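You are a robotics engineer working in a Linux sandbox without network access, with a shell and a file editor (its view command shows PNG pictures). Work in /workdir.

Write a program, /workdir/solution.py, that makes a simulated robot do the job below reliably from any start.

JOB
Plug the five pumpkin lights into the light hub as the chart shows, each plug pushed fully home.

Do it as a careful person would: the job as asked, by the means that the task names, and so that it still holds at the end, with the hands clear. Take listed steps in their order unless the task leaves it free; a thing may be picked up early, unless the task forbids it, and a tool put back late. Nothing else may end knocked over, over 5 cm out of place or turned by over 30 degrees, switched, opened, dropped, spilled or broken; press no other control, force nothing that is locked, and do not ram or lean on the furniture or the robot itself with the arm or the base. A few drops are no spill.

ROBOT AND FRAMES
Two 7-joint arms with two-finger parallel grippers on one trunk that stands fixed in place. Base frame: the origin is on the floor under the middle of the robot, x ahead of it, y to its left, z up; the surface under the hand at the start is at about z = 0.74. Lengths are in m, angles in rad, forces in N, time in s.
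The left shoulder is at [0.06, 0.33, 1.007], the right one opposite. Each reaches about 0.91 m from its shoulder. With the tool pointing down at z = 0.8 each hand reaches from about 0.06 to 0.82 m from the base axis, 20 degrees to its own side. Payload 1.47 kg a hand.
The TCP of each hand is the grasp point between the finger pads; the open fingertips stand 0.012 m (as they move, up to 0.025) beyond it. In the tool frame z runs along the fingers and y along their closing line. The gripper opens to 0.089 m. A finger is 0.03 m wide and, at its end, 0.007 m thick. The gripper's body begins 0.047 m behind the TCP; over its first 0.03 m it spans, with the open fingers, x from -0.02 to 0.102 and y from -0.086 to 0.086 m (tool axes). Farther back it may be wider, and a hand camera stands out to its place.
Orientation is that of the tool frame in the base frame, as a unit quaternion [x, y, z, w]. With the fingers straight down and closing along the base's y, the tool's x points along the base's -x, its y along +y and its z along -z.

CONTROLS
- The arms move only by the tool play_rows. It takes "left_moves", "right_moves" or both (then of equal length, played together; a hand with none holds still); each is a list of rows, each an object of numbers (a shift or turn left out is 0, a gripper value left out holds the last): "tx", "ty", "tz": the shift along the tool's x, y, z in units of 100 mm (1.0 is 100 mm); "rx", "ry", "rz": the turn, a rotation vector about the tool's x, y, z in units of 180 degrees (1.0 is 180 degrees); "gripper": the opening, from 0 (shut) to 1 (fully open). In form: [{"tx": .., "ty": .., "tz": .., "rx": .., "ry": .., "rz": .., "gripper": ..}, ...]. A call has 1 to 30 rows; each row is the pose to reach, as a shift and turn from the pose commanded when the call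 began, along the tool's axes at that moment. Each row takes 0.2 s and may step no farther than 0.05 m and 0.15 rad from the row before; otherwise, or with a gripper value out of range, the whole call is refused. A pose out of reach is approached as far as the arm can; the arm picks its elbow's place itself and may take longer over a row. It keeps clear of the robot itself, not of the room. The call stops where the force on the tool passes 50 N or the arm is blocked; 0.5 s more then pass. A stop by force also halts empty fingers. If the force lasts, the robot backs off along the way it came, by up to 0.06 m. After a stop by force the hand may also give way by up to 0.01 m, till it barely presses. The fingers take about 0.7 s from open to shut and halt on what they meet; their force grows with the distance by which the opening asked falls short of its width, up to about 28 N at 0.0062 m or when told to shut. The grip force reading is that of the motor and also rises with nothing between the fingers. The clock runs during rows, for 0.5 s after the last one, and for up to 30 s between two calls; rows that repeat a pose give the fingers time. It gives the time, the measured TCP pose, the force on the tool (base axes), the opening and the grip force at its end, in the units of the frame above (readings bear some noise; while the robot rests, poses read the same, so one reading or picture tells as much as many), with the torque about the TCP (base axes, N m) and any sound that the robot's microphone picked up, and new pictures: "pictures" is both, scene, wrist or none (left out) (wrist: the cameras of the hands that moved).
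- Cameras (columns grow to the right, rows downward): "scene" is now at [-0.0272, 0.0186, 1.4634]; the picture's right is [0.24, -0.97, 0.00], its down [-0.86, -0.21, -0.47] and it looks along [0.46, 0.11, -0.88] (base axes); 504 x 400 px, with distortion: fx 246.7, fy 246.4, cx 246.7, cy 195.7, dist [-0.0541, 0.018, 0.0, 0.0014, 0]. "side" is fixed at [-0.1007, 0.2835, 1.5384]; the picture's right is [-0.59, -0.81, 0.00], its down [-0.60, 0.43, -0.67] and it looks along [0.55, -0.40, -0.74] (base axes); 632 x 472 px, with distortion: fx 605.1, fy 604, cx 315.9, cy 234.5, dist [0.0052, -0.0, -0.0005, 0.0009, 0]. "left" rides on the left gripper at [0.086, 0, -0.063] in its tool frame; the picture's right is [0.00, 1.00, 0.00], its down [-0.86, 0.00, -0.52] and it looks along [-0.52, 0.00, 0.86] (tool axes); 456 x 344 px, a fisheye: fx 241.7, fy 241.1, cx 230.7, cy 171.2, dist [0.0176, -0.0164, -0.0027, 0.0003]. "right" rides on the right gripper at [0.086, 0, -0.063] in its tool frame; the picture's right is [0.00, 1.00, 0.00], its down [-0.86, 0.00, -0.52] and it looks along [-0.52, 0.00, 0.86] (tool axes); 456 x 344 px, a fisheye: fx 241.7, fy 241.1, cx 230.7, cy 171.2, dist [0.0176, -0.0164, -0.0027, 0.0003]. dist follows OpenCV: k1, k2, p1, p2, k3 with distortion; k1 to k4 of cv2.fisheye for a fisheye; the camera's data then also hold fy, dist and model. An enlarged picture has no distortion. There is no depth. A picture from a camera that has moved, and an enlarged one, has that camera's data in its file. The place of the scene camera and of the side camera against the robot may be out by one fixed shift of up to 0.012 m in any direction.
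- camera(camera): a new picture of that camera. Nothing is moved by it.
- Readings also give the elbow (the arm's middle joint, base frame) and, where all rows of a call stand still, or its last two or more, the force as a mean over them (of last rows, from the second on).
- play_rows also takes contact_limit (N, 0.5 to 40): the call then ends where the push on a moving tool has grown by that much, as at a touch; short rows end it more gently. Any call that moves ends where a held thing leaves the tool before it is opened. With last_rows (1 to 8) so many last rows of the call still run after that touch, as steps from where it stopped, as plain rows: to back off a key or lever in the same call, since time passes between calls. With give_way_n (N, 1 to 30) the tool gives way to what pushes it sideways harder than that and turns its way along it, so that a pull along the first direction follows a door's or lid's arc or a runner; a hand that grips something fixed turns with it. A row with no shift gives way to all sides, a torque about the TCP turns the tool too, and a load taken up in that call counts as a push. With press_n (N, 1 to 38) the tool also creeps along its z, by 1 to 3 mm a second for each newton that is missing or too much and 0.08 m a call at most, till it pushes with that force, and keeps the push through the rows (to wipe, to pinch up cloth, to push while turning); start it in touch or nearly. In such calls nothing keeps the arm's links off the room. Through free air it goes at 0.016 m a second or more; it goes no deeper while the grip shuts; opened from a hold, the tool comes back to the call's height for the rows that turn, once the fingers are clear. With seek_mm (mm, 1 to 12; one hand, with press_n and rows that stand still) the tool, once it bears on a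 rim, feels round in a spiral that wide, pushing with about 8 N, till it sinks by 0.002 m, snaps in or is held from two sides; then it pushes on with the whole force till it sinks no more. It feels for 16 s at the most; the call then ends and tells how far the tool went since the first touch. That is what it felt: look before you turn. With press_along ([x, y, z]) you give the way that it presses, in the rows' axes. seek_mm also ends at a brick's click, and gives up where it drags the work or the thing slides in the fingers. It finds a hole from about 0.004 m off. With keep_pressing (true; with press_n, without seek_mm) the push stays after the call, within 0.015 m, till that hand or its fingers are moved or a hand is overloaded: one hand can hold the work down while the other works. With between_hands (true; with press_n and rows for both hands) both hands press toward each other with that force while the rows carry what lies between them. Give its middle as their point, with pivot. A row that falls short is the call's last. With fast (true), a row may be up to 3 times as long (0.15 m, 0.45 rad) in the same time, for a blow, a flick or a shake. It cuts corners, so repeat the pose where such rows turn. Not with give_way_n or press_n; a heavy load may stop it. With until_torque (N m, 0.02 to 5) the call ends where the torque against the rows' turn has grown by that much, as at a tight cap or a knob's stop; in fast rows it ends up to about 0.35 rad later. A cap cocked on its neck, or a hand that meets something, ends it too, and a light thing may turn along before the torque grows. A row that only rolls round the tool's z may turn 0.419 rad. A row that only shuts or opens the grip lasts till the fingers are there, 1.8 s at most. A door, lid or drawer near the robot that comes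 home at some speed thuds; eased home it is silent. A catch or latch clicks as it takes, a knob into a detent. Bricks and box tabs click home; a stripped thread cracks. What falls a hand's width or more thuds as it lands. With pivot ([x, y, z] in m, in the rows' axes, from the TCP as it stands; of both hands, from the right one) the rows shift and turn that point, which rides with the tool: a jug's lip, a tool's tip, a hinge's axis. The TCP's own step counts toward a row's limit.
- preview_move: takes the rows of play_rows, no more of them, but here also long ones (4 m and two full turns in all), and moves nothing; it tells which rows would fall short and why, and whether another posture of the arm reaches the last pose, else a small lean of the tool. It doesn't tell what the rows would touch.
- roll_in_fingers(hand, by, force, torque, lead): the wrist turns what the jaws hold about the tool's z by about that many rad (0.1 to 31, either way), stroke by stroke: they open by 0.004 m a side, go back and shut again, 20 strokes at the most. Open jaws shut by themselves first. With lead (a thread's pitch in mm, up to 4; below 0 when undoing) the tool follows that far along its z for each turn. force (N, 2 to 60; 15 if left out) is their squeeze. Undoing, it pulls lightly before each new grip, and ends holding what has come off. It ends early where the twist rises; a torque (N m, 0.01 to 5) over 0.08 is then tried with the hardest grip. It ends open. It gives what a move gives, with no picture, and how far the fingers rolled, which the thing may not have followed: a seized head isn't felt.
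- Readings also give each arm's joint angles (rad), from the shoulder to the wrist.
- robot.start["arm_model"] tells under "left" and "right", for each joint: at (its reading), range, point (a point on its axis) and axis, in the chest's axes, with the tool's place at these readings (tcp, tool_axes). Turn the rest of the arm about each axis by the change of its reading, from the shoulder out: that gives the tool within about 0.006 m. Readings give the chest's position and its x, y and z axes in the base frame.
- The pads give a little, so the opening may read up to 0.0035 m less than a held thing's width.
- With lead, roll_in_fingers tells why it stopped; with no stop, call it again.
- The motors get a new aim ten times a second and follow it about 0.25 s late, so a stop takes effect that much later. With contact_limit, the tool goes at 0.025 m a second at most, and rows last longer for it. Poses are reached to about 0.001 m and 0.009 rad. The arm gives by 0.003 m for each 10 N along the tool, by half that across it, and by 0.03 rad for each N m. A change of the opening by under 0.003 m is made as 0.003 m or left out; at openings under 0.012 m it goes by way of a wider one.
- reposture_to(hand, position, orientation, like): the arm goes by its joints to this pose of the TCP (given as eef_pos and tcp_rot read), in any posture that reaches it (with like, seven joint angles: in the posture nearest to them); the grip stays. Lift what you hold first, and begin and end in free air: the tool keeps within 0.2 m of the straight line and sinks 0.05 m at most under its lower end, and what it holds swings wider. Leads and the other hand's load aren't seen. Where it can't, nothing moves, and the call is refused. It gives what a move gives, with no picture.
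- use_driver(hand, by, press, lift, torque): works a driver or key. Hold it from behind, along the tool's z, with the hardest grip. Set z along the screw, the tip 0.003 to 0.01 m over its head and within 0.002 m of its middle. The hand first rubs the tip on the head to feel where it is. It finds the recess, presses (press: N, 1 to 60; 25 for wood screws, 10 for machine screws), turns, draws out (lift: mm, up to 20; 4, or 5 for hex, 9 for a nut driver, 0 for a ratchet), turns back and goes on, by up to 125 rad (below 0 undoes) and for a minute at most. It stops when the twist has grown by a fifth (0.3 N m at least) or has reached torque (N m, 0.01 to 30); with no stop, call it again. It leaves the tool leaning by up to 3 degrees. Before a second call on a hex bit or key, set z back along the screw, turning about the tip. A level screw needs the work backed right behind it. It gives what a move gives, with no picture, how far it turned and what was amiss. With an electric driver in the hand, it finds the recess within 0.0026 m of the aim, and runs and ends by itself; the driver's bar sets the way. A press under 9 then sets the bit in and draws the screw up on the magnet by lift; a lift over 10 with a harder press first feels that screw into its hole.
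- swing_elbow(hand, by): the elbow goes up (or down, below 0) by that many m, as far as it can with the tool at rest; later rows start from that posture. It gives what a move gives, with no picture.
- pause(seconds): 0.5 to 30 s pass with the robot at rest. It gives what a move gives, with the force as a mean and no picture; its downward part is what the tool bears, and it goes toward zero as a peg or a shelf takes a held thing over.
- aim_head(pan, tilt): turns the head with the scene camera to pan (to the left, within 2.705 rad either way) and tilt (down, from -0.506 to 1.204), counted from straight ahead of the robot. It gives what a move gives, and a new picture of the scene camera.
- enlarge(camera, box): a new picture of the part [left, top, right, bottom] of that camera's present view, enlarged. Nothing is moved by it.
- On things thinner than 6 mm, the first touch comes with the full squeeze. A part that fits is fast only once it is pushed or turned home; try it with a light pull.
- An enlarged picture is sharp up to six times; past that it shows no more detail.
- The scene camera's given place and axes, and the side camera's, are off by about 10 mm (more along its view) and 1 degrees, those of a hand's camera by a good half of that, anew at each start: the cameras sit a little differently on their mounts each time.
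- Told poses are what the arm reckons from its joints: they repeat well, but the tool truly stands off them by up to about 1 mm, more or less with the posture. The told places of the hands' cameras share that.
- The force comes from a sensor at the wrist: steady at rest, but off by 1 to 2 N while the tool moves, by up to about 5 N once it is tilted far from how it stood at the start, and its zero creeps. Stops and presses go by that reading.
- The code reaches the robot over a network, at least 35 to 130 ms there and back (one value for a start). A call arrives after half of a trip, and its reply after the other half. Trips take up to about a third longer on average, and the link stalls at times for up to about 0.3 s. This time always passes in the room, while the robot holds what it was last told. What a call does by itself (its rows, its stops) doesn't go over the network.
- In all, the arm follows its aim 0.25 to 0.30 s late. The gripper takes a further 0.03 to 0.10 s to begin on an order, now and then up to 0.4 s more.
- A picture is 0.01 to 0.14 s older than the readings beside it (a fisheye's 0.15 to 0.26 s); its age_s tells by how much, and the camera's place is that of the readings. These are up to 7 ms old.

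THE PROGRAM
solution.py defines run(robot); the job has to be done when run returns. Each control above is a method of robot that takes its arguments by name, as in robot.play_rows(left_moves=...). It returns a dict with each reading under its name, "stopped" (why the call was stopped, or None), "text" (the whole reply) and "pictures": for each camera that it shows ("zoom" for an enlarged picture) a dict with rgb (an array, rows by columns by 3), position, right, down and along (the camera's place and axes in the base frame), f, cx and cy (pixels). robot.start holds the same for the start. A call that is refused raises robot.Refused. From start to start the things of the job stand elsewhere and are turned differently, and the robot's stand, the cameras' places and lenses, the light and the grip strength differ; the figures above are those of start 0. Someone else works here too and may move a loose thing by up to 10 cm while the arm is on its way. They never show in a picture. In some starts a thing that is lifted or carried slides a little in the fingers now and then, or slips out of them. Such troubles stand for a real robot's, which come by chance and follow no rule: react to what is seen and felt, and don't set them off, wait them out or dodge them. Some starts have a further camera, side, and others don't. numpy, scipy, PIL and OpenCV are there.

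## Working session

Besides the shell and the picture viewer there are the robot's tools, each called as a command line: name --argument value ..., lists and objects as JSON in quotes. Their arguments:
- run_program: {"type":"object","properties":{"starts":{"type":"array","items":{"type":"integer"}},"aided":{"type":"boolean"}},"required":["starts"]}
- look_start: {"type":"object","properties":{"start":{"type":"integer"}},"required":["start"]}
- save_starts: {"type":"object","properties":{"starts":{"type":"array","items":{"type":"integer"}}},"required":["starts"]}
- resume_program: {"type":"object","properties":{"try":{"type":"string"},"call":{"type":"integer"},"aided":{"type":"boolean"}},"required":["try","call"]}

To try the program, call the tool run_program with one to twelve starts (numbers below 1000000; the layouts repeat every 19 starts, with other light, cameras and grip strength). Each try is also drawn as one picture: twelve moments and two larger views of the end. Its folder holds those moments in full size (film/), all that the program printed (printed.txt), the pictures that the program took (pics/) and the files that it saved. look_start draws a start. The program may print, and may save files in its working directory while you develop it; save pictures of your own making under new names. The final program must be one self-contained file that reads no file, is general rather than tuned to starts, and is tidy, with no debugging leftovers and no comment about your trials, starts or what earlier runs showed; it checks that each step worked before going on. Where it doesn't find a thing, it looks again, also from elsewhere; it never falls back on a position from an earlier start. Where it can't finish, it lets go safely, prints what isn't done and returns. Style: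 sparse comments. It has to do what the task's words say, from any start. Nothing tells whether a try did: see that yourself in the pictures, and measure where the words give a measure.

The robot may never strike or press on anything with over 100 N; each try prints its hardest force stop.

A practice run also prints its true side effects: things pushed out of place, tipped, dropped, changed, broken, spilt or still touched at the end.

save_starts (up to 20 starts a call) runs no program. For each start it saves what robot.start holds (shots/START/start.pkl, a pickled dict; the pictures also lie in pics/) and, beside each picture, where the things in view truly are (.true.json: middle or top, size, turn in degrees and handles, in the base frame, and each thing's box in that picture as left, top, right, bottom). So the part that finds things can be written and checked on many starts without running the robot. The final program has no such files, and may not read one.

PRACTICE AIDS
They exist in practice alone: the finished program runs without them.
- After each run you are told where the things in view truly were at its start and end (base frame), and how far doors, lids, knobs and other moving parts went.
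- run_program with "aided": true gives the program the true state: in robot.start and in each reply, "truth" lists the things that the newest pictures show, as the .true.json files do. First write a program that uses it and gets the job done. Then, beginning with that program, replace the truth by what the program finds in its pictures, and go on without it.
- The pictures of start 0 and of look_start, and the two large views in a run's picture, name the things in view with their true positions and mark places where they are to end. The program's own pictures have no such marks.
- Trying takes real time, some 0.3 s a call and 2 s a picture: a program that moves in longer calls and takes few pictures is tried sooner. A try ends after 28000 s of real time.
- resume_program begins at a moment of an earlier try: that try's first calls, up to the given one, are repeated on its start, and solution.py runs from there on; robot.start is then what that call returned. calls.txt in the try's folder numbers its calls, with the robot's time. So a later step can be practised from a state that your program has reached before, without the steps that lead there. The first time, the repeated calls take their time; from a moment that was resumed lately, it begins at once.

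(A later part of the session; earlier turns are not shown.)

```bash
cd /workdir && cat dev/build.sh && dev/build.sh final && wc solution.py && sed -n 1,330p solution.py
```

```text
#!/bin/sh
cd /workdir
cat src/[a-y]_*.py > solution.py
[ "$1" = final ] || cat dev/debug_tail.py >> solution.py
[ "$1" = sabotage ] && cat dev/sabotage.py >> solution.py
python3 -m py_compile solution.py && wc -l solution.py
1305 solution.py
 1305  7606 66982 solution.py
"""Plug the five pumpkin lights into the light hub as the chart shows."""
import contextlib
import functools
import itertools

import cv2
import numpy as np
from scipy import ndimage
from scipy.optimize import least_squares
from scipy.sparse import csr_matrix
from scipy.sparse.csgraph import dijkstra
from scipy.spatial import cKDTree
from scipy.spatial.transform import Rotation

# Sizes of the parts, in metres.
TABLE = 0.74
PORT_HEIGHT, PORT_PITCH = 0.038, 0.036
HUB_HALF, HUB_DEPTH, HUB_HEIGHT = 0.122, 0.06, 0.075
PLUG_HALF, PLUG_SIDE, PIN, RELIEF = 0.0136, 0.00725, 0.0098, 0.0093
PUMPKIN_RADIUS = 0.0345
LEAD_LENGTH = {'orange': 0.675, 'white': 0.497, 'green': 0.312, 'blue': 0.331, 'yellow': 0.524}
COLOURS = tuple(LEAD_LENGTH)
UP = np.array([0.0, 0.0, 1.0])


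class Trouble(Exception):
    """A step did not work."""


def heading(yaw):
    return np.array([np.cos(yaw), np.sin(yaw), 0.0])


def leftward(yaw):
    return np.array([-np.sin(yaw), np.cos(yaw), 0.0])


def wrap(angle):
    return (angle + np.pi) % (2 * np.pi) - np.pi


def at_height(point, z):
    return np.array([point[0], point[1], z])


def apart(a, b):
    return float(np.hypot(a[0] - b[0], a[1] - b[1]))


def disc(radius):
    return cv2.getStructuringElement(cv2.MORPH_ELLIPSE, (2 * int(radius) + 1,) * 2)


def sample(image, pixels):
    return ndimage.map_coordinates(image, [pixels[..., 1], pixels[..., 0]], order=1, mode='nearest')


def fill_hulls(shape, clouds):
    mask = np.zeros(shape, np.uint8)
    for cloud in clouds:
        corners = np.round(np.clip(cloud, -9000, 9000) * 16).astype(np.int32)
        cv2.fillConvexPoly(mask, cv2.convexHull(corners), 1, shift=4)
    return mask


def cuboid(xs, ys, zs):
    return np.array(list(itertools.product(xs, ys, zs)), float)


# ---------------------------------------------------------------- pictures

class View:
    """A picture and its camera.

    mount: the camera's error (shift, turn) in its own axes. screens: solids that block the view.
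    """

    def __init__(self, picture, mount=np.zeros(6), screens=()):
        self.picture, self.screens = picture, screens
        self.rgb = picture['rgb']
        self.size = np.array(self.rgb.shape[1::-1])
        self.focal = np.array([picture['f'], picture.get('fy', picture['f'])])
        self.middle = np.array([picture['cx'], picture['cy']])
        told = np.array([picture['right'], picture['down'], picture['along']], float)
        self.origin = np.array(picture['position'], float) + mount[:3] @ told
        self.axes = Rotation.from_rotvec(mount[3:]).as_matrix().T @ told

    def project(self, points):
        local = (np.asarray(points, float) - self.origin) @ self.axes.T
        flat, depth = local[..., :2], local[..., 2:]
        k = self.picture.get('dist')
        if self.picture.get('model') == 'fisheye':
            r = np.linalg.norm(flat, axis=-1, keepdims=True) + 1e-12
            t = np.arctan2(r, depth)
            flat = flat / r * t * (1 + k[0] * t**2 + k[1] * t**4 + k[2] * t**6 + k[3] * t**8)
        else:
            flat = flat / np.maximum(depth, 1e-3)
            if k is not None:
                r2 = (flat**2).sum(-1, keepdims=True)
                flat = flat * (1 + k[0] * r2 + k[1] * r2**2)
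        return flat * self.focal + self.middle

    def on_level(self, pixels, z):
        """Where the rays of an enlarged picture meet the height z."""
        flat = (np.reshape(pixels, (-1, 2)) - self.middle) / self.focal
        rays = np.c_[flat, np.ones(len(flat))] @ self.axes
        return self.origin + rays * ((z - self.origin[2]) / np.minimum(rays[:, 2:], -1e-3))

    def sees(self, points, margin=2):
        pixels = self.project(points)
        return np.all((pixels > margin) & (pixels < self.size - 1 - margin), axis=-1)

    def outline(self, solids):
        return fill_hulls(self.rgb.shape[:2], [self.project(solid) for solid in solids])

    def box(self, points):
        """The part of the picture that holds these points."""
        pixels = self.project(points)
        low = np.clip(pixels.min(0), 0, self.size - 24)
        return np.r_[low, np.clip(pixels.max(0), low + 24, self.size)].astype(int).tolist()

    def scale(self, point):
        """Pixels per metre at that point."""
        return self.focal[0] / max((point - self.origin) @ self.axes[2], 0.02)

    def grey(self, blur=0.7):
        return cv2.GaussianBlur(self.rgb.astype(np.float32).mean(2), (0, 0), blur)


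class Plan:
    """Views laid flat on the height z and joined; +x is up, +y to the left."""

    def __init__(self, views, z, low, high, step=0.001):
        self.z, self.step, self.high = z, step, np.array(high[:2], float)
        self.eye = np.mean([view.origin for view in views], axis=0)
        rows, columns = np.ceil((self.high - low[:2]) / step).astype(int)
        self.shape = (rows, columns)
        self.points = self.place(np.stack(np.meshgrid(np.arange(columns), np.arange(rows)), -1))
        total, weight = np.zeros((rows, columns, 3), np.float32), np.zeros(self.shape, np.float32)
        for view in views:
            pixels = view.project(self.points).astype(np.float32)
            share = np.clip(np.minimum(pixels, view.size - 1 - pixels).min(-1), 0, 30).astype(np.float32)
            share *= 1 - cv2.remap(view.outline(view.screens), pixels, None, cv2.INTER_NEAREST)
            shrink = view.scale(self.points[rows // 2, columns // 2]) * step
            source = cv2.GaussianBlur(view.rgb, (0, 0), 0.35 * shrink) if shrink > 1.6 else view.rgb
            share *= shrink**4
            total += cv2.remap(source, pixels, None, cv2.INTER_LINEAR) * share[..., None]
            weight += share
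        self.seen = weight > 0
        self.rgb = total / np.maximum(weight, 1e-6)[..., None]
        if self.seen.any():
            self.rgb[~self.seen] = np.median(self.rgb[self.seen], axis=0)

    def place(self, pixels):
        flat = self.high - np.asarray(pixels, float)[..., ::-1] * self.step
        return np.concatenate([flat, np.full(flat.shape[:-1] + (1,), self.z)], -1)

    def pixel(self, points):
        """Where points at any height show."""
        ray = np.asarray(points, float) - self.eye
        flat = self.eye[:2] + ray[..., :2] * (self.z - self.eye[2]) / ray[..., 2:]
        return ((self.high - flat) / self.step)[..., ::-1]

    def outline(self, solids, grow=0.0):
        """Mask of the convex solids, each given by points."""
        mask = fill_hulls(self.shape, [self.pixel(solid) for solid in solids])
        return cv2.dilate(mask, disc(grow / self.step)) > 0

    def darkness(self, width):
        """0 to 1: how much darker than their surroundings things narrower than width are."""
        bright = cv2.GaussianBlur(self.rgb.max(2), (0, 0), 0.6)
        around = cv2.morphologyEx(bright, cv2.MORPH_CLOSE, disc(width / 2 / self.step))
        return 1 - bright / np.maximum(around, 1)


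def colour_masks(rgb, white):
    balanced = (rgb / white).astype(np.float32)
    hue, saturation, value = cv2.split(cv2.cvtColor(balanced, cv2.COLOR_RGB2HSV))
    return {'orange': ((hue < 27) | (hue > 345)) & (saturation > 0.6) & (value > 0.25),
            'yellow': (hue > 35) & (hue < 62) & (saturation > 0.65) & (value > 0.3),
            'green': (hue > 70) & (hue < 170) & (saturation > 0.17) & (value > 0.2),
            'blue': (hue > 200) & (hue < 260) & (saturation > 0.35) & (value > 0.17),
            'white': (saturation < 0.2) & (value > 0.42)}


# ---------------------------------------------------------------- hub and chart

class Hub:
    """centre: between ports 3 and 4, on the front face. yaw: the way that a plug goes in."""

    def __init__(self, centre, yaw):
        self.centre, self.yaw = np.array(centre, float), float(yaw)
        self.inward, self.left = heading(yaw), leftward(yaw)
        self.ports = self.centre + np.outer((2.5 - np.arange(6)) * PORT_PITCH, self.left)
        self.table = self.centre[2] - PORT_HEIGHT

    def point(self, inward, left, height):
        return at_height(self.centre + inward * self.inward + left * self.left, self.table + height)

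    def area(self, inward, left, height=(0.0,)):
        return np.array([self.point(*corner) for corner in cuboid(inward, left, height)])

    def local(self, points):
        return (np.asarray(points)[..., :2] - self.centre[:2]) @ np.array([self.inward[:2], self.left[:2]]).T

    def solid(self):
        return self.area((0, HUB_DEPTH), (-HUB_HALF, HUB_HALF), (0, HUB_HEIGHT))

    def white(self, views):
        """The colour of the hub's top in these views."""
        top = self.area(np.linspace(0.01, 0.04, 5), np.linspace(-0.1, 0.1, 30), [HUB_HEIGHT])
        found = [view.rgb[v, u] for view in views for u, v in view.project(top[view.sees(top)]).astype(int)]
        return np.percentile(found, 60, axis=0)


def port_dots(view, z):
    """Pixels of the dark round dots that have a port's size, were they at the height z."""
    scale = view.scale(view.on_level(view.size / 2, z)[0])
    grey = view.grey()
    dark = 1 - grey / np.maximum(cv2.morphologyEx(grey, cv2.MORPH_CLOSE, disc(max(4, scale * 0.006))), 1)
    count, labels, stats, _ = cv2.connectedComponentsWithStats((dark > 0.33).astype(np.uint8))
    dots = []
    for label in range(1, count):
        x, y, w, h, area = stats[label]
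        if area < 6 or min(x, y) < 3 or x + w > view.size[0] - 3 or y + h > view.size[1] - 3:
            continue
        window = np.s_[y - 3:y + h + 3, x - 3:x + w + 3]
        blob = labels[window] == label
        short, long = 2 * np.sqrt(np.linalg.eigvalsh(np.cov(np.nonzero(blob), bias=True) + np.eye(2) / 12))
        radius = long / view.scale(view.on_level([x + w / 2, y + h / 2], z)[0])
        if 0.0017 < radius < 0.0045 and long < 2.6 * short and area > 0.9 * np.pi * short * long:
            weight = np.clip(dark[window] - 0.12, 0, 0.4) * ndimage.binary_dilation(blob, iterations=2)
            v, u = ndimage.center_of_mass(weight)
            dots.append((u + x - 3, v + y - 3))
    return np.reshape(dots, (-1, 2))


def find_hub(views):
    """The row of six ports, or None."""
    z = TABLE + PORT_HEIGHT
    dots = np.vstack([view.on_level(port_dots(view, z), z) for view in views])
    if len(dots) < 6:
        return None
    tree, best, least = cKDTree(dots), None, 0.003
    for pair in tree.query_pairs(5.4 * PORT_PITCH):
        first, last = sorted(dots[list(pair)], key=lambda dot: -dot[1])
        span = first - last
        yaw = np.arctan2(-span[0], span[1])
        if np.linalg.norm(span) < 4.6 * PORT_PITCH or abs(yaw) > 0.8:
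            continue
        miss = tree.query(np.linspace(first, last, 6))[0].max()
        if miss < least:
            best, least = Hub((first + last) / 2, yaw), miss
    return best


def match_ports(view, hub, tolerance):
    """(port indices, their pixels) for the dots that lie where the hub's ports should."""
    dots = port_dots(view, hub.centre[2])
    if not len(dots):
        return np.zeros(0, int), dots
    gaps, nearest = cKDTree(view.on_level(dots, hub.centre[2])).query(hub.ports)
    return np.nonzero(gaps < tolerance)[0], dots[nearest[gaps < tolerance]]


def hub_as_seen(view, hub):
    """The hub, shifted to where its empty ports show in this view."""
    ports, pixels = match_ports(view, hub, 0.004)
    if not len(ports):
        return hub
    return Hub(hub.centre + np.median(view.on_level(pixels, hub.centre[2]) - hub.ports[ports], axis=0), hub.yaw)


def adjust(sightings, hub, height_spread, seams=()):
    """Fit the camera's mounting error and the hub's place; gives the miss in pixels too.

    sightings: (picture, ports, their pixels). seams: (picture, a point between the fingers, its column).
    """
    spread = np.array([0.008] * 3 + [0.012] * 3 + [0.05, 0.05, height_spread, 0.2])

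    def unpack(x):
        return x[:6], Hub(hub.centre + x[6:9], hub.yaw + x[9])

    def misses(x):
        mount, fitted = unpack(x)
        seen = [(View(picture, mount).project(fitted.ports[ports]) - pixels).ravel() / 0.4
                for picture, ports, pixels in sightings]
        seen += [(View(picture, mount).project(point)[:1] - column) / 0.4 for picture, point, column in seams]
        return np.concatenate(seen + [x / spread])

    fit = least_squares(misses, np.zeros(10), x_scale=1e-3, loss='soft_l1', f_scale=2.0)
    return *unpack(fit.x), 0.4 * float(np.sqrt(np.mean(fit.fun[:-10]**2)))


def read_chart(view, near):
    """{colour: port index}, by following the line from each of the chart's six dots; or None."""
    upright = np.s_[::-1, ::-1] if view.axes[1, 2] > 0 else np.s_[:]
    rgb, grey = view.rgb[upright], view.grey(0.6)[upright].copy()
    scale = view.focal[0] / np.linalg.norm(near - view.origin)
    dark = 1 - grey / np.maximum(cv2.morphologyEx(grey, cv2.MORPH_CLOSE, disc(scale * 0.016)), 1)
    depth = cv2.distanceTransform((dark > 0.4).astype(np.uint8), cv2.DIST_L2, 5)
    tops = (depth == cv2.dilate(depth, disc(scale * 0.008))) & (depth > scale * 0.005)
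    peaks = cv2.connectedComponentsWithStats(tops.astype(np.uint8))[3][1:]
    circle = np.array([heading(a)[:2] for a in np.linspace(0, 2 * np.pi, 24, endpoint=False)])
    rings = peaks[:, None] + circle * 1.8 * sample(depth, peaks)[:, None, None]
    dots = peaks[(sample(dark, rings) < 0.3).mean(1) > 0.64]
    if len(dots) < 6:
        return None
    tree, rows = cKDTree(dots), []
    for first, last in itertools.permutations(dots, 2):
        span = last - first
        pitch = np.linalg.norm(span) / 5
        if span[0] > abs(span[1]) and 0.04 < pitch / scale < 0.09:
            gaps, nearest = tree.query(np.linspace(first, last, 6))
            if gaps.max() < 0.25 * pitch:
                rows.append((gaps.sum() / pitch, dots[nearest], pitch, span))
    for _, row, pitch, span in sorted(rows, key=lambda found: found[0]):
        upward = np.arctan2(-span[0], span[1])
        paper = (row[1:] + row[:-1]) / 2 + heading(upward)[:2] * 0.8 * pitch
        masks = colour_masks(rgb, np.median([sample(rgb[..., c], paper) for c in range(3)], axis=1))
        ways = np.array([heading(upward + a)[:2] for a in np.linspace(-1.1, 1.1, 111)])
        ports = {}
        for port, dot in enumerate(row):
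            line = sample(dark, dot + ways[:, None] * np.linspace(0.25, 0.9, 20)[:, None] * pitch)
            strength = np.percentile(line, 20, axis=1)
            if strength.max() > 0.3:
                beyond = dot + ways[strength.argmax()] * np.linspace(1.0, 2.4, 50)[:, None] * pitch
                share = {c: sample(masks[c].astype(np.float32), beyond).mean() for c in COLOURS if c != 'white'}
                colour = max(share, key=share.get)
                ports.setdefault(colour if share[colour] > 0.15 else 'white', []).append(port)
```

```bash
cd /workdir && sed -n 331,800p solution.py
```

```text
        if len(ports) == len(COLOURS) and all(len(found) == 1 for found in ports.values()):
            return {colour: found[0] for colour, found in ports.items()}
    return None


# ---------------------------------------------------------------- pumpkins, plugs and leads

def pumpkin_solid(centre, table):
    """Points on a pumpkin's skin, and last the tip of its stalk."""
    skin = [at_height(centre, table + 0.029 * (1 + np.sin(b))) + heading(a) * PUMPKIN_RADIUS * np.cos(b)**0.55
            for a in np.linspace(0, 2 * np.pi, 16, endpoint=False) for b in np.linspace(-1.4, 1.4, 7)]
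    return np.array(skin + [at_height(centre, table + 0.074)])


def find_pumpkins(views, hub):
    """{colour: centre} of the pumpkins that show."""
    plan = Plan(views, hub.table + 0.029, hub.centre - [0.28, 0.58, 0], hub.centre + [0.2, 0.58, 0], 0.002)
    masks = colour_masks(plan.rgb, hub.white(views))
    free = plan.seen & ~plan.outline([hub.solid()], 0.003)
    reach = np.hypot(*np.mgrid[-30:31, -30:31]) * plan.step
    inner, ring = reach < 0.034, (reach > 0.046) & (reach < 0.058)
    found = {}
    for colour in COLOURS:
        mask = (masks[colour] & free).astype(np.uint8)
        mask = cv2.morphologyEx(mask, cv2.MORPH_CLOSE, disc(4)).astype(np.float32)
        score = cv2.filter2D(mask, -1, inner / inner.sum() - 1.2 * ring / ring.sum())
        score -= cv2.filter2D(1.0 - plan.seen, -1, 0.6 * ring / ring.sum())
        v, u = np.unravel_index(score.argmax(), score.shape)
        if score[v, u] < 0.45:
            continue
        centre = plan.place([u, v])
        shape = plan.outline([pumpkin_solid(centre, hub.table)[:-1]]).astype(np.float32)
        shape = cv2.getRectSubPix(shape, (71, 71), (float(u), float(v)))
        fit = cv2.filter2D(mask, -1, shape - 0.5 * cv2.dilate(shape, disc(3)) * (1 - shape))
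        fit[score < 0.6 * score[v, u]] = 0
        v, u = np.nonzero(fit > 0.99 * fit.max())
        found[colour] = plan.place([u.mean(), v.mean()])
        free &= ~plan.outline([pumpkin_solid(found[colour], hub.table)])
    return found


class Plug:
    """centre: the middle of the body. yaw: where the pin points. pitch: how far it points down."""

    ROUND = np.array([(np.cos(a), np.sin(a)) for a in np.linspace(0, 2 * np.pi, 16, endpoint=False)])
    CORNER = 0.0023
    BALL = np.array([(np.sin(b), np.cos(b) * np.cos(a), np.cos(b) * np.sin(a))
                     for a in np.linspace(0, 2 * np.pi, 16, endpoint=False) for b in np.linspace(-1.57, 1.57, 9)])
    BODY = (cuboid((-1, 1), (-1, 1), (-1, 1))[:, None]
            * (np.array([PLUG_HALF, PLUG_SIDE, PLUG_SIDE]) - CORNER) + BALL * CORNER).reshape(-1, 3)
    TAIL = np.vstack([np.c_[np.full(16, -PLUG_HALF), ROUND * 0.0046],
                      np.c_[np.full(16, -PLUG_HALF - RELIEF), ROUND * 0.0029]])

    def __init__(self, centre, yaw, pitch=0.0, roll=0.0):
        self.centre, self.yaw, self.pitch, self.roll = np.array(centre, float), yaw, pitch, roll
        self.axes = Rotation.from_euler('ZYX', [yaw, pitch, roll]).as_matrix()

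    def along(self, distance):
        return self.centre + self.axes[:, 0] * distance

    def solids(self):
        return [self.centre + part @ self.axes.T for part in (self.BODY, self.TAIL)]

    def lead(self, length, half):
        """A box round the start of the lead, up to this far behind the plug's middle."""
        return self.centre + cuboid((-length, -PLUG_HALF), (-half, half), (-0.002, 0.0)) @ self.axes.T


def find_plugs(plan, hidden):
    """(score, plug) of what looks like a plug lying on the table, the likeliest first."""
    dark = np.where(hidden, 0, np.clip((plan.darkness(0.05) - 0.33) / 0.22, 0, 1)).astype(np.float32)
    core = cv2.erode(dark, disc(0.004 / plan.step))
    core *= cv2.erode(plan.seen.astype(np.uint8), disc(0.026 / plan.step), borderValue=0)
    bulk = cv2.GaussianBlur(core, (0, 0), 0.004 / plan.step) - cv2.GaussianBlur(dark, (0, 0), 0.016 / plan.step)
    spots = np.argwhere((bulk == cv2.dilate(bulk, disc(0.006 / plan.step))) & (bulk > 0.1))
    half, slack = int(0.04 / plan.step), int(0.01 / plan.step)
    found = []
    for v, u in sorted(spots, key=lambda spot: -bulk[tuple(spot)])[:16]:
        patch = cv2.getRectSubPix(dark, (2 * (half + slack) + 1,) * 2, (float(u), float(v)))
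        best = (-1, None)
        for yaw in np.radians(np.arange(-180, 180, 4)):
            plug = Plug(plan.place([u, v]), yaw)
            body, tail, lead = (fill_hulls((2 * half + 1,) * 2, [plan.pixel(solid) - [u - half, v - half]])
                                for solid in plug.solids() + [plug.lead(0.034, 0.0012)])
            shape = body | tail | lead
            rim = cv2.dilate(shape, disc(0.004 / plan.step)) - shape
            weight = shape + 2.0 * (shape > body)
            kernel = weight / weight.sum() - 0.8 * rim / rim.sum()
            _, score, _, (du, dv) = cv2.minMaxLoc(cv2.matchTemplate(patch, kernel.astype(np.float32), cv2.TM_CCORR))
            score += 0.02 * (np.cos(yaw) - 1)
            if score > best[0]:
                best = (score, Plug(plan.place([u + du - slack, v + dv - slack]), yaw))
        found.append(best)
    kept = []
    for score, plug in sorted(found, key=lambda entry: -entry[0]):
        if score > 0.55 and all(apart(plug.centre, other.centre) > 0.013 for _, other in kept):
            kept.append((score, plug))
    return kept


def spaced(points, gap):
    """Indices of points, the first ones preferred, that keep this gap from each other."""
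    tree, taken, kept = cKDTree(points), np.zeros(len(points), bool), []
    for index, point in enumerate(points):
        if not taken[index]:
            kept.append(index)
            taken[tree.query_ball_point(point, gap)] = True
    return kept


def trace_leads(plan, hidden, plugs, pumpkins):
    """{(plug index, colour): (strain, path)}: the smoothest dark line from each plug to each pumpkin."""
    dark = np.where(hidden, 0, np.clip((plan.darkness(0.025) - 0.22) / 0.26, 0, 1)).astype(np.float32)
    ridge = cv2.GaussianBlur(dark, (0, 0), 0.0015 / plan.step)
    pixels = np.argwhere(ridge > 0.4)
    pixels = pixels[np.argsort(-ridge[tuple(pixels.T)])][:, ::-1]
    covered = np.argwhere(hidden[::6, ::6])[:, ::-1] * 6
    nodes = plan.place(np.vstack([pixels[spaced(pixels, 0.003 / plan.step)], covered]))[:, :2]
    toll = np.where(hidden, 600, 4000 * np.clip(0.8 - dark, 0, 1)) + 20

    pairs = cKDTree(nodes).query_pairs(0.017, output_type='ndarray')
    pairs = pairs[np.linalg.norm(nodes[pairs[:, 0]] - nodes[pairs[:, 1]], axis=1) > 0.008]
    start, end = np.vstack([pairs, pairs[:, ::-1]]).T
    span = nodes[end] - nodes[start]
    length, way = np.linalg.norm(span, axis=1), np.arctan2(span[:, 1], span[:, 0])
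    along = nodes[start, None] + span[:, None] * np.linspace(0.05, 0.95, 10)[:, None]
    fare = length * sample(toll, ((plan.high - along) / plan.step)[..., ::-1]).mean(1)

    count = len(start)
    links = (csr_matrix((np.ones(count), (np.arange(count), end)), (count, len(nodes)))
             @ csr_matrix((np.ones(count), (start, np.arange(count))), (len(nodes), count))).tocoo()
    bend = wrap(way[links.col] - way[links.row])
    rows, columns, bend = (values[np.abs(bend) < 0.9] for values in (links.row, links.col, bend))
    rows, columns = [rows], [columns]
    costs = [2 * bend**2 / (length[rows[0]] + length[columns[0]]) + fare[columns[0]]]
    tails = [plan.place(plan.pixel(plug.along(-PLUG_HALF - RELIEF - 0.003)))[:2] for plug in plugs]
    for index, (plug, tail) in enumerate(zip(plugs, tails)):
        offset = (nodes[start] - tail) @ plug.axes[:2, :2]
        near = np.nonzero((offset[:, 0] < 0.001) & (offset[:, 0] > -0.012) & (np.abs(offset[:, 1]) < 0.006))[0]
        rows.append(np.full(len(near), count + index))
        columns.append(near)
        costs.append(wrap(way[near] - plug.yaw - np.pi)**2 / 0.015 + (offset[near, 1] / 0.001)**2 + fare[near])
    graph = csr_matrix((np.concatenate(costs), (np.concatenate(rows), np.concatenate(columns))),
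                       (count + len(plugs),) * 2)
    strain, before = dijkstra(graph, indices=count + np.arange(len(plugs)), return_predecessors=True)

    leads = {}
    for colour, centre in pumpkins.items():
        inward = centre[:2] - nodes[end]
        gap = np.linalg.norm(inward, axis=1)
        aim = wrap(np.arctan2(inward[:, 1], inward[:, 0]) - way)
        arrival = np.where(gap < PUMPKIN_RADIUS + 0.022, aim**2 / 0.005, np.inf)
        for index, tail in enumerate(tails):
            total = strain[index, :count] + arrival
            step = int(total.argmin())
            if np.isfinite(total[step]):
                cost, path = total[step], [centre[:2] - inward[step] / gap[step] * PUMPKIN_RADIUS, nodes[end[step]]]
                while step < count:
                    path.append(nodes[start[step]])
                    step = before[index, step]
                leads[index, colour] = (float(cost), np.array(path + [tail])[::-1])
    return leads


def path_length(path):
    return float(np.linalg.norm(np.diff(path, axis=0), axis=1).sum())


def pairings(leads, plugs, pumpkins, before):
    """(doubt, {colour: plug index}), the best first.

    Likely are smooth leads of the right lengths that seldom cross, and plugs near where they lay before.
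    """
    ranked = []
    for order in itertools.permutations(range(len(plugs)), len(pumpkins)):
        pairs = list(zip(order, pumpkins))
        if all(pair in leads for pair in pairs):
            wrong = np.array([path_length(leads[index, colour][1]) - LEAD_LENGTH[colour] for index, colour in pairs])
            ends = [sorted((plugs[index].centre[1], pumpkins[colour][1])) for index, colour in pairs]
            crossings = sum(a[0] < b[0] < a[1] < b[1] for a, b in itertools.permutations(ends, 2))
            moved = np.array([apart(plugs[index].centre, before[colour].centre)
                              for index, colour in pairs if colour in before])
            wrong /= np.where(wrong < 0, 0.016, 0.009)     # a lead that hangs over the table's edge looks short
            doubt = (sum(leads[pair][0] for pair in pairs) / 4 + 9 * np.log1p(wrong**2).sum()
                     + 4 * crossings + 12 * np.log1p((moved / 0.02)**2).sum())
            ranked.append((doubt, dict(zip(pumpkins, order))))
    return sorted(ranked, key=lambda entry: entry[0])


def plug_edges(view, plug):
    """Points of the plug's outline in its own frame, and the outward normals in the picture."""
    hulls = []
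    for part, solid in zip((Plug.BODY, Plug.TAIL), plug.solids()):
        pixels = view.project(solid).astype(np.float32)
        corners = cv2.convexHull(pixels, returnPoints=False)[:, 0]
        hulls.append((part[corners], pixels[corners]))
    gap = 0.001 * view.scale(plug.centre)
    points, normals = [], []
    for (part, pixels), (_, other) in zip(hulls, hulls[::-1]):
        part, pixels = np.vstack([part, part[:1]]), np.vstack([pixels, pixels[:1]])
        run = np.r_[0, np.cumsum(np.linalg.norm(np.diff(pixels, axis=0), axis=1))]
        for where in np.arange(0, run[-1], gap):
            k = np.searchsorted(run, where, 'right') - 1
            share = (where - run[k]) / (run[k + 1] - run[k])
            point, pixel = (a[k] + share * (a[k + 1] - a[k]) for a in (part, pixels))
            side = (pixels[k + 1] - pixels[k]) / (run[k + 1] - run[k])
            if (cv2.pointPolygonTest(other, tuple(map(float, pixel)), True) < -0.5 * gap
                    and point[0] > 0.0005 - PLUG_HALF - RELIEF):
                points.append(point)
                normals.append([side[1], -side[0]])
    return np.array(points), np.array(normals)


def fit_plug(view, make, spread, widest=0.004):
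    """Fit make(x) to the outline seen; spread: how far each x may stray. Gives the share of outline found too."""
    red = cv2.GaussianBlur(view.rgb[..., 0].astype(np.float32), (0, 0), 0.8) + 6
    screened = view.outline(view.screens).astype(np.float32)
    x, spread = np.zeros(len(spread)), np.array(spread)
    for reach in np.minimum((0.004, 0.003, 0.002, 0.001, 0.001), widest):
        plug = make(x)
        points, normals = plug_edges(view, plug)
        scale = view.scale(plug.centre)
        pixels = view.project(plug.centre + points @ plug.axes.T)
        open_to_view = view.sees(plug.centre + points @ plug.axes.T, 6) & (sample(screened, pixels) < 0.5)
        steps = np.arange(-reach * scale - 2, reach * scale + 2.1, 0.5)
        profile = sample(red, pixels[:, None] + normals[:, None] * steps[:, None])
        rise, ratio, steps = profile[:, 8:] - profile[:, :-8], profile[:, 8:] / profile[:, :-8], steps[4:-4]
        rise *= np.abs(steps - steps[ratio.argmax(1), None]) < 3.1
        weight = np.clip(rise - 0.6 * rise.max(1, keepdims=True), 0, None) + 1e-9
        targets = pixels + normals * (weight @ steps / weight.sum(1))[:, None]
        good = open_to_view & (ratio.max(1) > 1.2)

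        def misses(trial):
            moved = make(trial)
            found = view.project(moved.centre + points[good] @ moved.axes.T)
            return ((found - targets[good]) * normals[good]).sum(1) / scale / 0.0003

        def residuals(trial):
            return np.r_[np.arcsinh(misses(trial) * 0.001 / reach) * 0.5, trial / spread]

        x = least_squares(residuals, x, x_scale=spread).x
    return make(x), float((np.abs(misses(x)) < 2).sum() / max(open_to_view.sum(), 12))


def fit_level_plug(view, guess):
    """(plug, share): the best fit to a level plug near this guess, also with a lead along its side."""
    fits = []
    for turn, aside in itertools.product((0, -0.25, 0.25), (0, -0.003, 0.003)):
        start = guess.centre + aside * guess.axes[:, 1]
        fits.append(fit_plug(view, lambda x: Plug(start + x[:3], guess.yaw + turn + x[3], x[4]),
                             (0.005, 0.005, 0.0004, 0.15, 0.01), 0.002 if fits else 0.004))
        if fits[-1][1] > 0.9:
            break
    return max(fits, key=lambda fit: fit[1])


def trued(views, plug):
    """The plug as its outline shows it in the sharpest of these views, if that is plain."""
    for view in sorted(views, key=lambda view: -view.scale(plug.centre)):
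        if view.sees(np.vstack(plug.solids())).all():
            fitted, share = fit_level_plug(view, plug)
            return Plug(at_height(fitted.centre, plug.centre[2]), fitted.yaw) if share > 0.55 else plug
    return plug


# ---------------------------------------------------------------- the arm

FINGER_HALF, FINGER_THICK, FINGER_TIP = 0.013, 0.007, 0.025
WRIST, SHOULDER, EASY_REACH = 0.247, (0.06, 0.33), 0.675


def tool_down(yaw, lean=0.0):
    """Tool axes with the fingers down, closing across the heading yaw and leaning along it."""
    return Rotation.from_euler('ZY', [yaw, -lean]).as_matrix() @ np.diag([-1.0, 1.0, -1.0])


class Arm:
    def __init__(self, robot, side):
        self.robot, self.side, self.mount = robot, side, np.zeros(6)
        self.outward = 1 if side == 'left' else -1
        self.shoulder = np.array(SHOULDER) * [1, self.outward]
        self.read(robot.start)
        self.lens = robot.start['pictures'][side]
        self.lens_place = (self.lens['position'] - self.position) @ self.axes
        self.lens_axes = np.array([self.lens[name] for name in ('right', 'down', 'along')]) @ self.axes

    def read(self, reply):
        self.position = np.array(reply[f'{self.side}_eef_pos'], float)
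        self.axes = Rotation.from_quat(reply[f'{self.side}_tcp_rot']).as_matrix()
        self.width = reply[f'{self.side}_width']
        self.joints = reply[f'{self.side}_joint angles']
        return reply

    def play(self, rows, **options):
        return self.read(self.robot.play_rows(**{f'{self.side}_moves': rows}, **options))

    def row(self, position, axes):
        shift = (position - self.position) @ self.axes * 10
        turn = Rotation.from_matrix(self.axes.T @ axes).as_rotvec() / np.pi
        return dict(zip(('tx', 'ty', 'tz', 'rx', 'ry', 'rz'), np.r_[shift, turn].tolist()))

    def follow(self, poses, step=0.04, opening=None, **options):
        """Go straight from pose to pose; gives why it stopped, or None."""
        way = [(self.position, self.axes)]
        for position, axes in poses:
            start, start_axes = way[-1]
            turn = Rotation.from_matrix(start_axes.T @ axes).as_rotvec()
            count = int(max(np.linalg.norm(position - start) / step, np.linalg.norm(turn) / 0.12)) + 1
            way += [(start + share * (position - start), start_axes @ Rotation.from_rotvec(share * turn).as_matrix())
                    for share in np.arange(1, count + 1) / count]
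        grip = {} if opening is None else {'gripper': opening / 0.089}
        for first in range(1, len(way), 29):
            rows = [{**self.row(*pose), **grip} for pose in way[first:first + 29]]
            stopped = self.play(rows + rows[-1:], **options)['stopped']
            if stopped:
                return stopped
            if np.linalg.norm(self.position - way[first:first + 29][-1][0]) > 0.008:
                return 'the pose is out of reach'
        return None

    def go(self, *poses, **options):
        stopped = self.follow(poses, **options)
        if stopped:
            raise Trouble(f'the {self.side} arm fell short ({stopped.split(";")[0]})')

    def press(self, shift, force):
        """Push straight on till the tool bears with this force, then ease off; gives whether a snap was heard."""
        start, shares = self.position, np.linspace(0, 1, int(np.linalg.norm(shift) / 0.001) + 1)[1:]
        reply = self.play([self.row(start + share * shift, self.axes) for share in shares], contact_limit=force)
        if not reply['stopped']:
            left = max((start + shift - self.position) @ shift / (shift @ shift), 0)
            self.play([self.row(self.position - left * shift, self.axes)] * 2)
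        return 'snap' in reply['text']

    def shifted(self, shift):
        return self.position + shift, self.axes

    def raised(self, z):
        return at_height(self.position, max(z, self.position[2])), self.axes

    def grip(self, opening):
        self.play([{'gripper': opening / 0.089}] * 2)

    def bearing(self, point):
        """How far this point lies inward of straight ahead of the shoulder."""
        ahead, aside = point[:2] - self.shoulder
        return float(np.arctan2(aside, ahead) * -self.outward)

    def nearest_yaw(self, point, yaw):
        """The heading nearest to yaw that the wrist can take over this point."""
        return -self.outward * min(-self.outward * yaw, self.bearing(point) + 0.45)

    def straighten(self):
        """Bring the elbow back over the line from shoulder to hand, should it have wandered."""
        if abs(self.joints[2]) > 0.45:
            bearing = self.bearing(self.position)
            with contextlib.suppress(self.robot.Refused):
                self.read(self.robot.reposture_to(
                    hand=self.side, position=self.position.tolist(),
                    orientation=Rotation.from_matrix(self.axes).as_quat().tolist(),
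                    like=[bearing, 0.4, 0.0, self.joints[3], 0.0, self.joints[5], bearing - np.pi]))

    def lean(self, point):
        """The lean of the tool that keeps this point within easy reach."""
        ahead, aside = point[:2] - self.shoulder
        too_far = ahead - np.sqrt(max(EASY_REACH**2 - aside**2, 0))
        return float(np.arcsin(np.clip(too_far / WRIST, 0, 0.4)))

    def fingers(self, margin):
        """Convex solids round the fingers and their links."""
        inner, tip = self.width / 2, FINGER_TIP if self.width < 0.06 else 0.015
        parts = [cuboid((-half - margin, half + margin), (inner - margin, inner + thick + margin), (back, end + margin))
                 for half, thick, back, end in ((FINGER_HALF, FINGER_THICK, -0.03, tip),
                                                (FINGER_HALF, 0.013, -0.03, tip - 0.017),
                                                (FINGER_HALF, 0.045, -0.045, tip - 0.04))]
        return [self.position + (part * [1, side, 1]) @ self.axes.T for part in parts for side in (-1, 1)]

    def look(self, points, margin=0.003):
        """An enlarged picture of these points from the hand's camera."""
        self.read(self.robot.pause(seconds=0.5))
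        axes = dict(zip(('right', 'down', 'along'), self.lens_axes @ self.axes.T))
        whole = View({**self.lens, **axes, 'position': self.position + self.axes @ self.lens_place}, self.mount)
        picture = self.robot.enlarge(camera=self.side, box=whole.box(points))['pictures']['zoom']
        return View(picture, self.mount, self.fingers(margin))

    def seam(self):
        """(picture, a point midway between the fingertips, the column in which it shows); or None."""
        across, half = np.arange(-0.025, 0.025, 0.0001), self.width / 2 + FINGER_THICK
        grid = self.position + cuboid([FINGER_HALF], across, np.linspace(0.019, 0.023, 5)) @ self.axes.T
        view = self.look(grid)
        profile = np.median(sample(np.log(view.grey() + 6), view.project(grid)).reshape(len(across), -1), axis=1)
        rise = ndimage.gaussian_filter1d(profile, 3, order=1)
        edges = rise[None] - rise[:, None]
        edges[np.abs(across[None] - across[:, None] - 2 * half) > 0.002] = 0
        first, last = np.unravel_index(edges.argmax(), edges.shape)
        if min(-rise[first], rise[last]) < 0.015:
            return None
        point = self.position + self.axes @ [FINGER_HALF, 0, 0.021]
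        return view.picture, point, view.project(point + self.axes[:, 1] * (across[first] + across[last]) / 2)[0]

    def park(self):
        """Go up and out to the side, clear of the work and of the head's view."""
        self.follow([self.raised(1.0), (np.array([0.3, 0.52 * self.outward, 1.08]), tool_down(0))])


# ---------------------------------------------------------------- where leads will lie

NOSE = 0.005          # a held plug's body stands out this far in front of the fingers
GRIP_AT = PLUG_HALF - NOSE - FINGER_HALF


def grip_line(plug, offset=0.0):
    """Points on the plug's axis, over the length that the fingers take."""
    return np.array([plug.along(GRIP_AT + offset + step)[:2] for step in np.linspace(-1, 1, 5) * FINGER_HALF])


def nearest(points, others):
    return float(np.linalg.norm(np.reshape(points, (-1, 1, 2)) - others, axis=-1).min())


def finger_room(plug, offset, obstacles):
    """How much room to spare fingers on this plug have from each of the obstacles (x, y, margin)."""
    return np.linalg.norm(grip_line(plug, offset)[:, None] - obstacles[:, :2], axis=-1).min(0) - obstacles[:, 2]


def future_lead(hub, port, plug, pumpkin, length):
    """How a lead will hang once its plug is in: a U from the port to the pumpkin, drawn round as it is pulled."""
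    start, end = hub.local(hub.ports[port]) - [0.037, 0], hub.local(pumpkin) - [PUMPKIN_RADIUS, 0]
    side, span = np.sign(end[1] - start[1]), abs(end[1] - start[1])
    pulled = (hub.local(plug.centre)[1] - start[1]) * side
    bend = min(np.clip(0.05 + 1.3 * pulled, 0.05, 0.13), span / 2)
    turn = np.linspace(0, np.pi / 2, 25)[:, None]
    for depth in np.arange(min(start[0], end[0]) - 0.02, -0.35, -0.005):
        first, last = (point + [depth - point[0], 0] * np.sin(turn) + [0, way * bend] * (1 - np.cos(turn))
                       for point, way in ((start, side), (end, -side)))
        path = np.vstack([first, np.linspace(first[-1], last[-1], 40), last[::-1]])
        if path_length(path) > length:
            break
    path = np.vstack([np.linspace(start + [0.037, 0], start, 6), path])
    return hub.centre[:2] + path @ np.array([hub.inward, hub.left])[:, :2]


def relaid_lead(plug, spot):
    """How a lead will lie behind its plug, once that has been moved to the spot."""
    behind = np.linspace(0.02, 0.17, 20)
    share = np.clip((behind - 0.03) / 0.12, 0, 1)[:, None]
    share = share**2 * (3 - 2 * share)
    old, new = (np.array([each.along(-step)[:2] for step in behind]) for each in (plug, spot))
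    return new + share * (old - new)


def threat(lead, plug):
    """0 to 1: how likely that lead is to be in the way of a grip on this plug."""
    return float(np.clip((0.031 - nearest(lead, grip_line(plug))) / 0.013, 0, 1))


def snag(hub, lead, plug, port, pumpkin):
    """How far that lead would be dragged aside, were this plug lifted from inside its U and taken to the port."""
    path = hub.local(lead)
    low, high = path[:, 1].min(), path[:, 1].max()
    (inward, left), port, pumpkin = hub.local([plug.centre, hub.ports[port], pumpkin])
    inside = low < left < high and inward > path[np.abs(path[:, 1] - left).argmin(), 0]
    if not inside or low < port[1] < high or low < pumpkin[1] < high:
        return 0.0
    return float(abs(port[1] - path[0, 1]))


class Clutter:
    """What lies or hangs over the table, as seen in a survey."""
```

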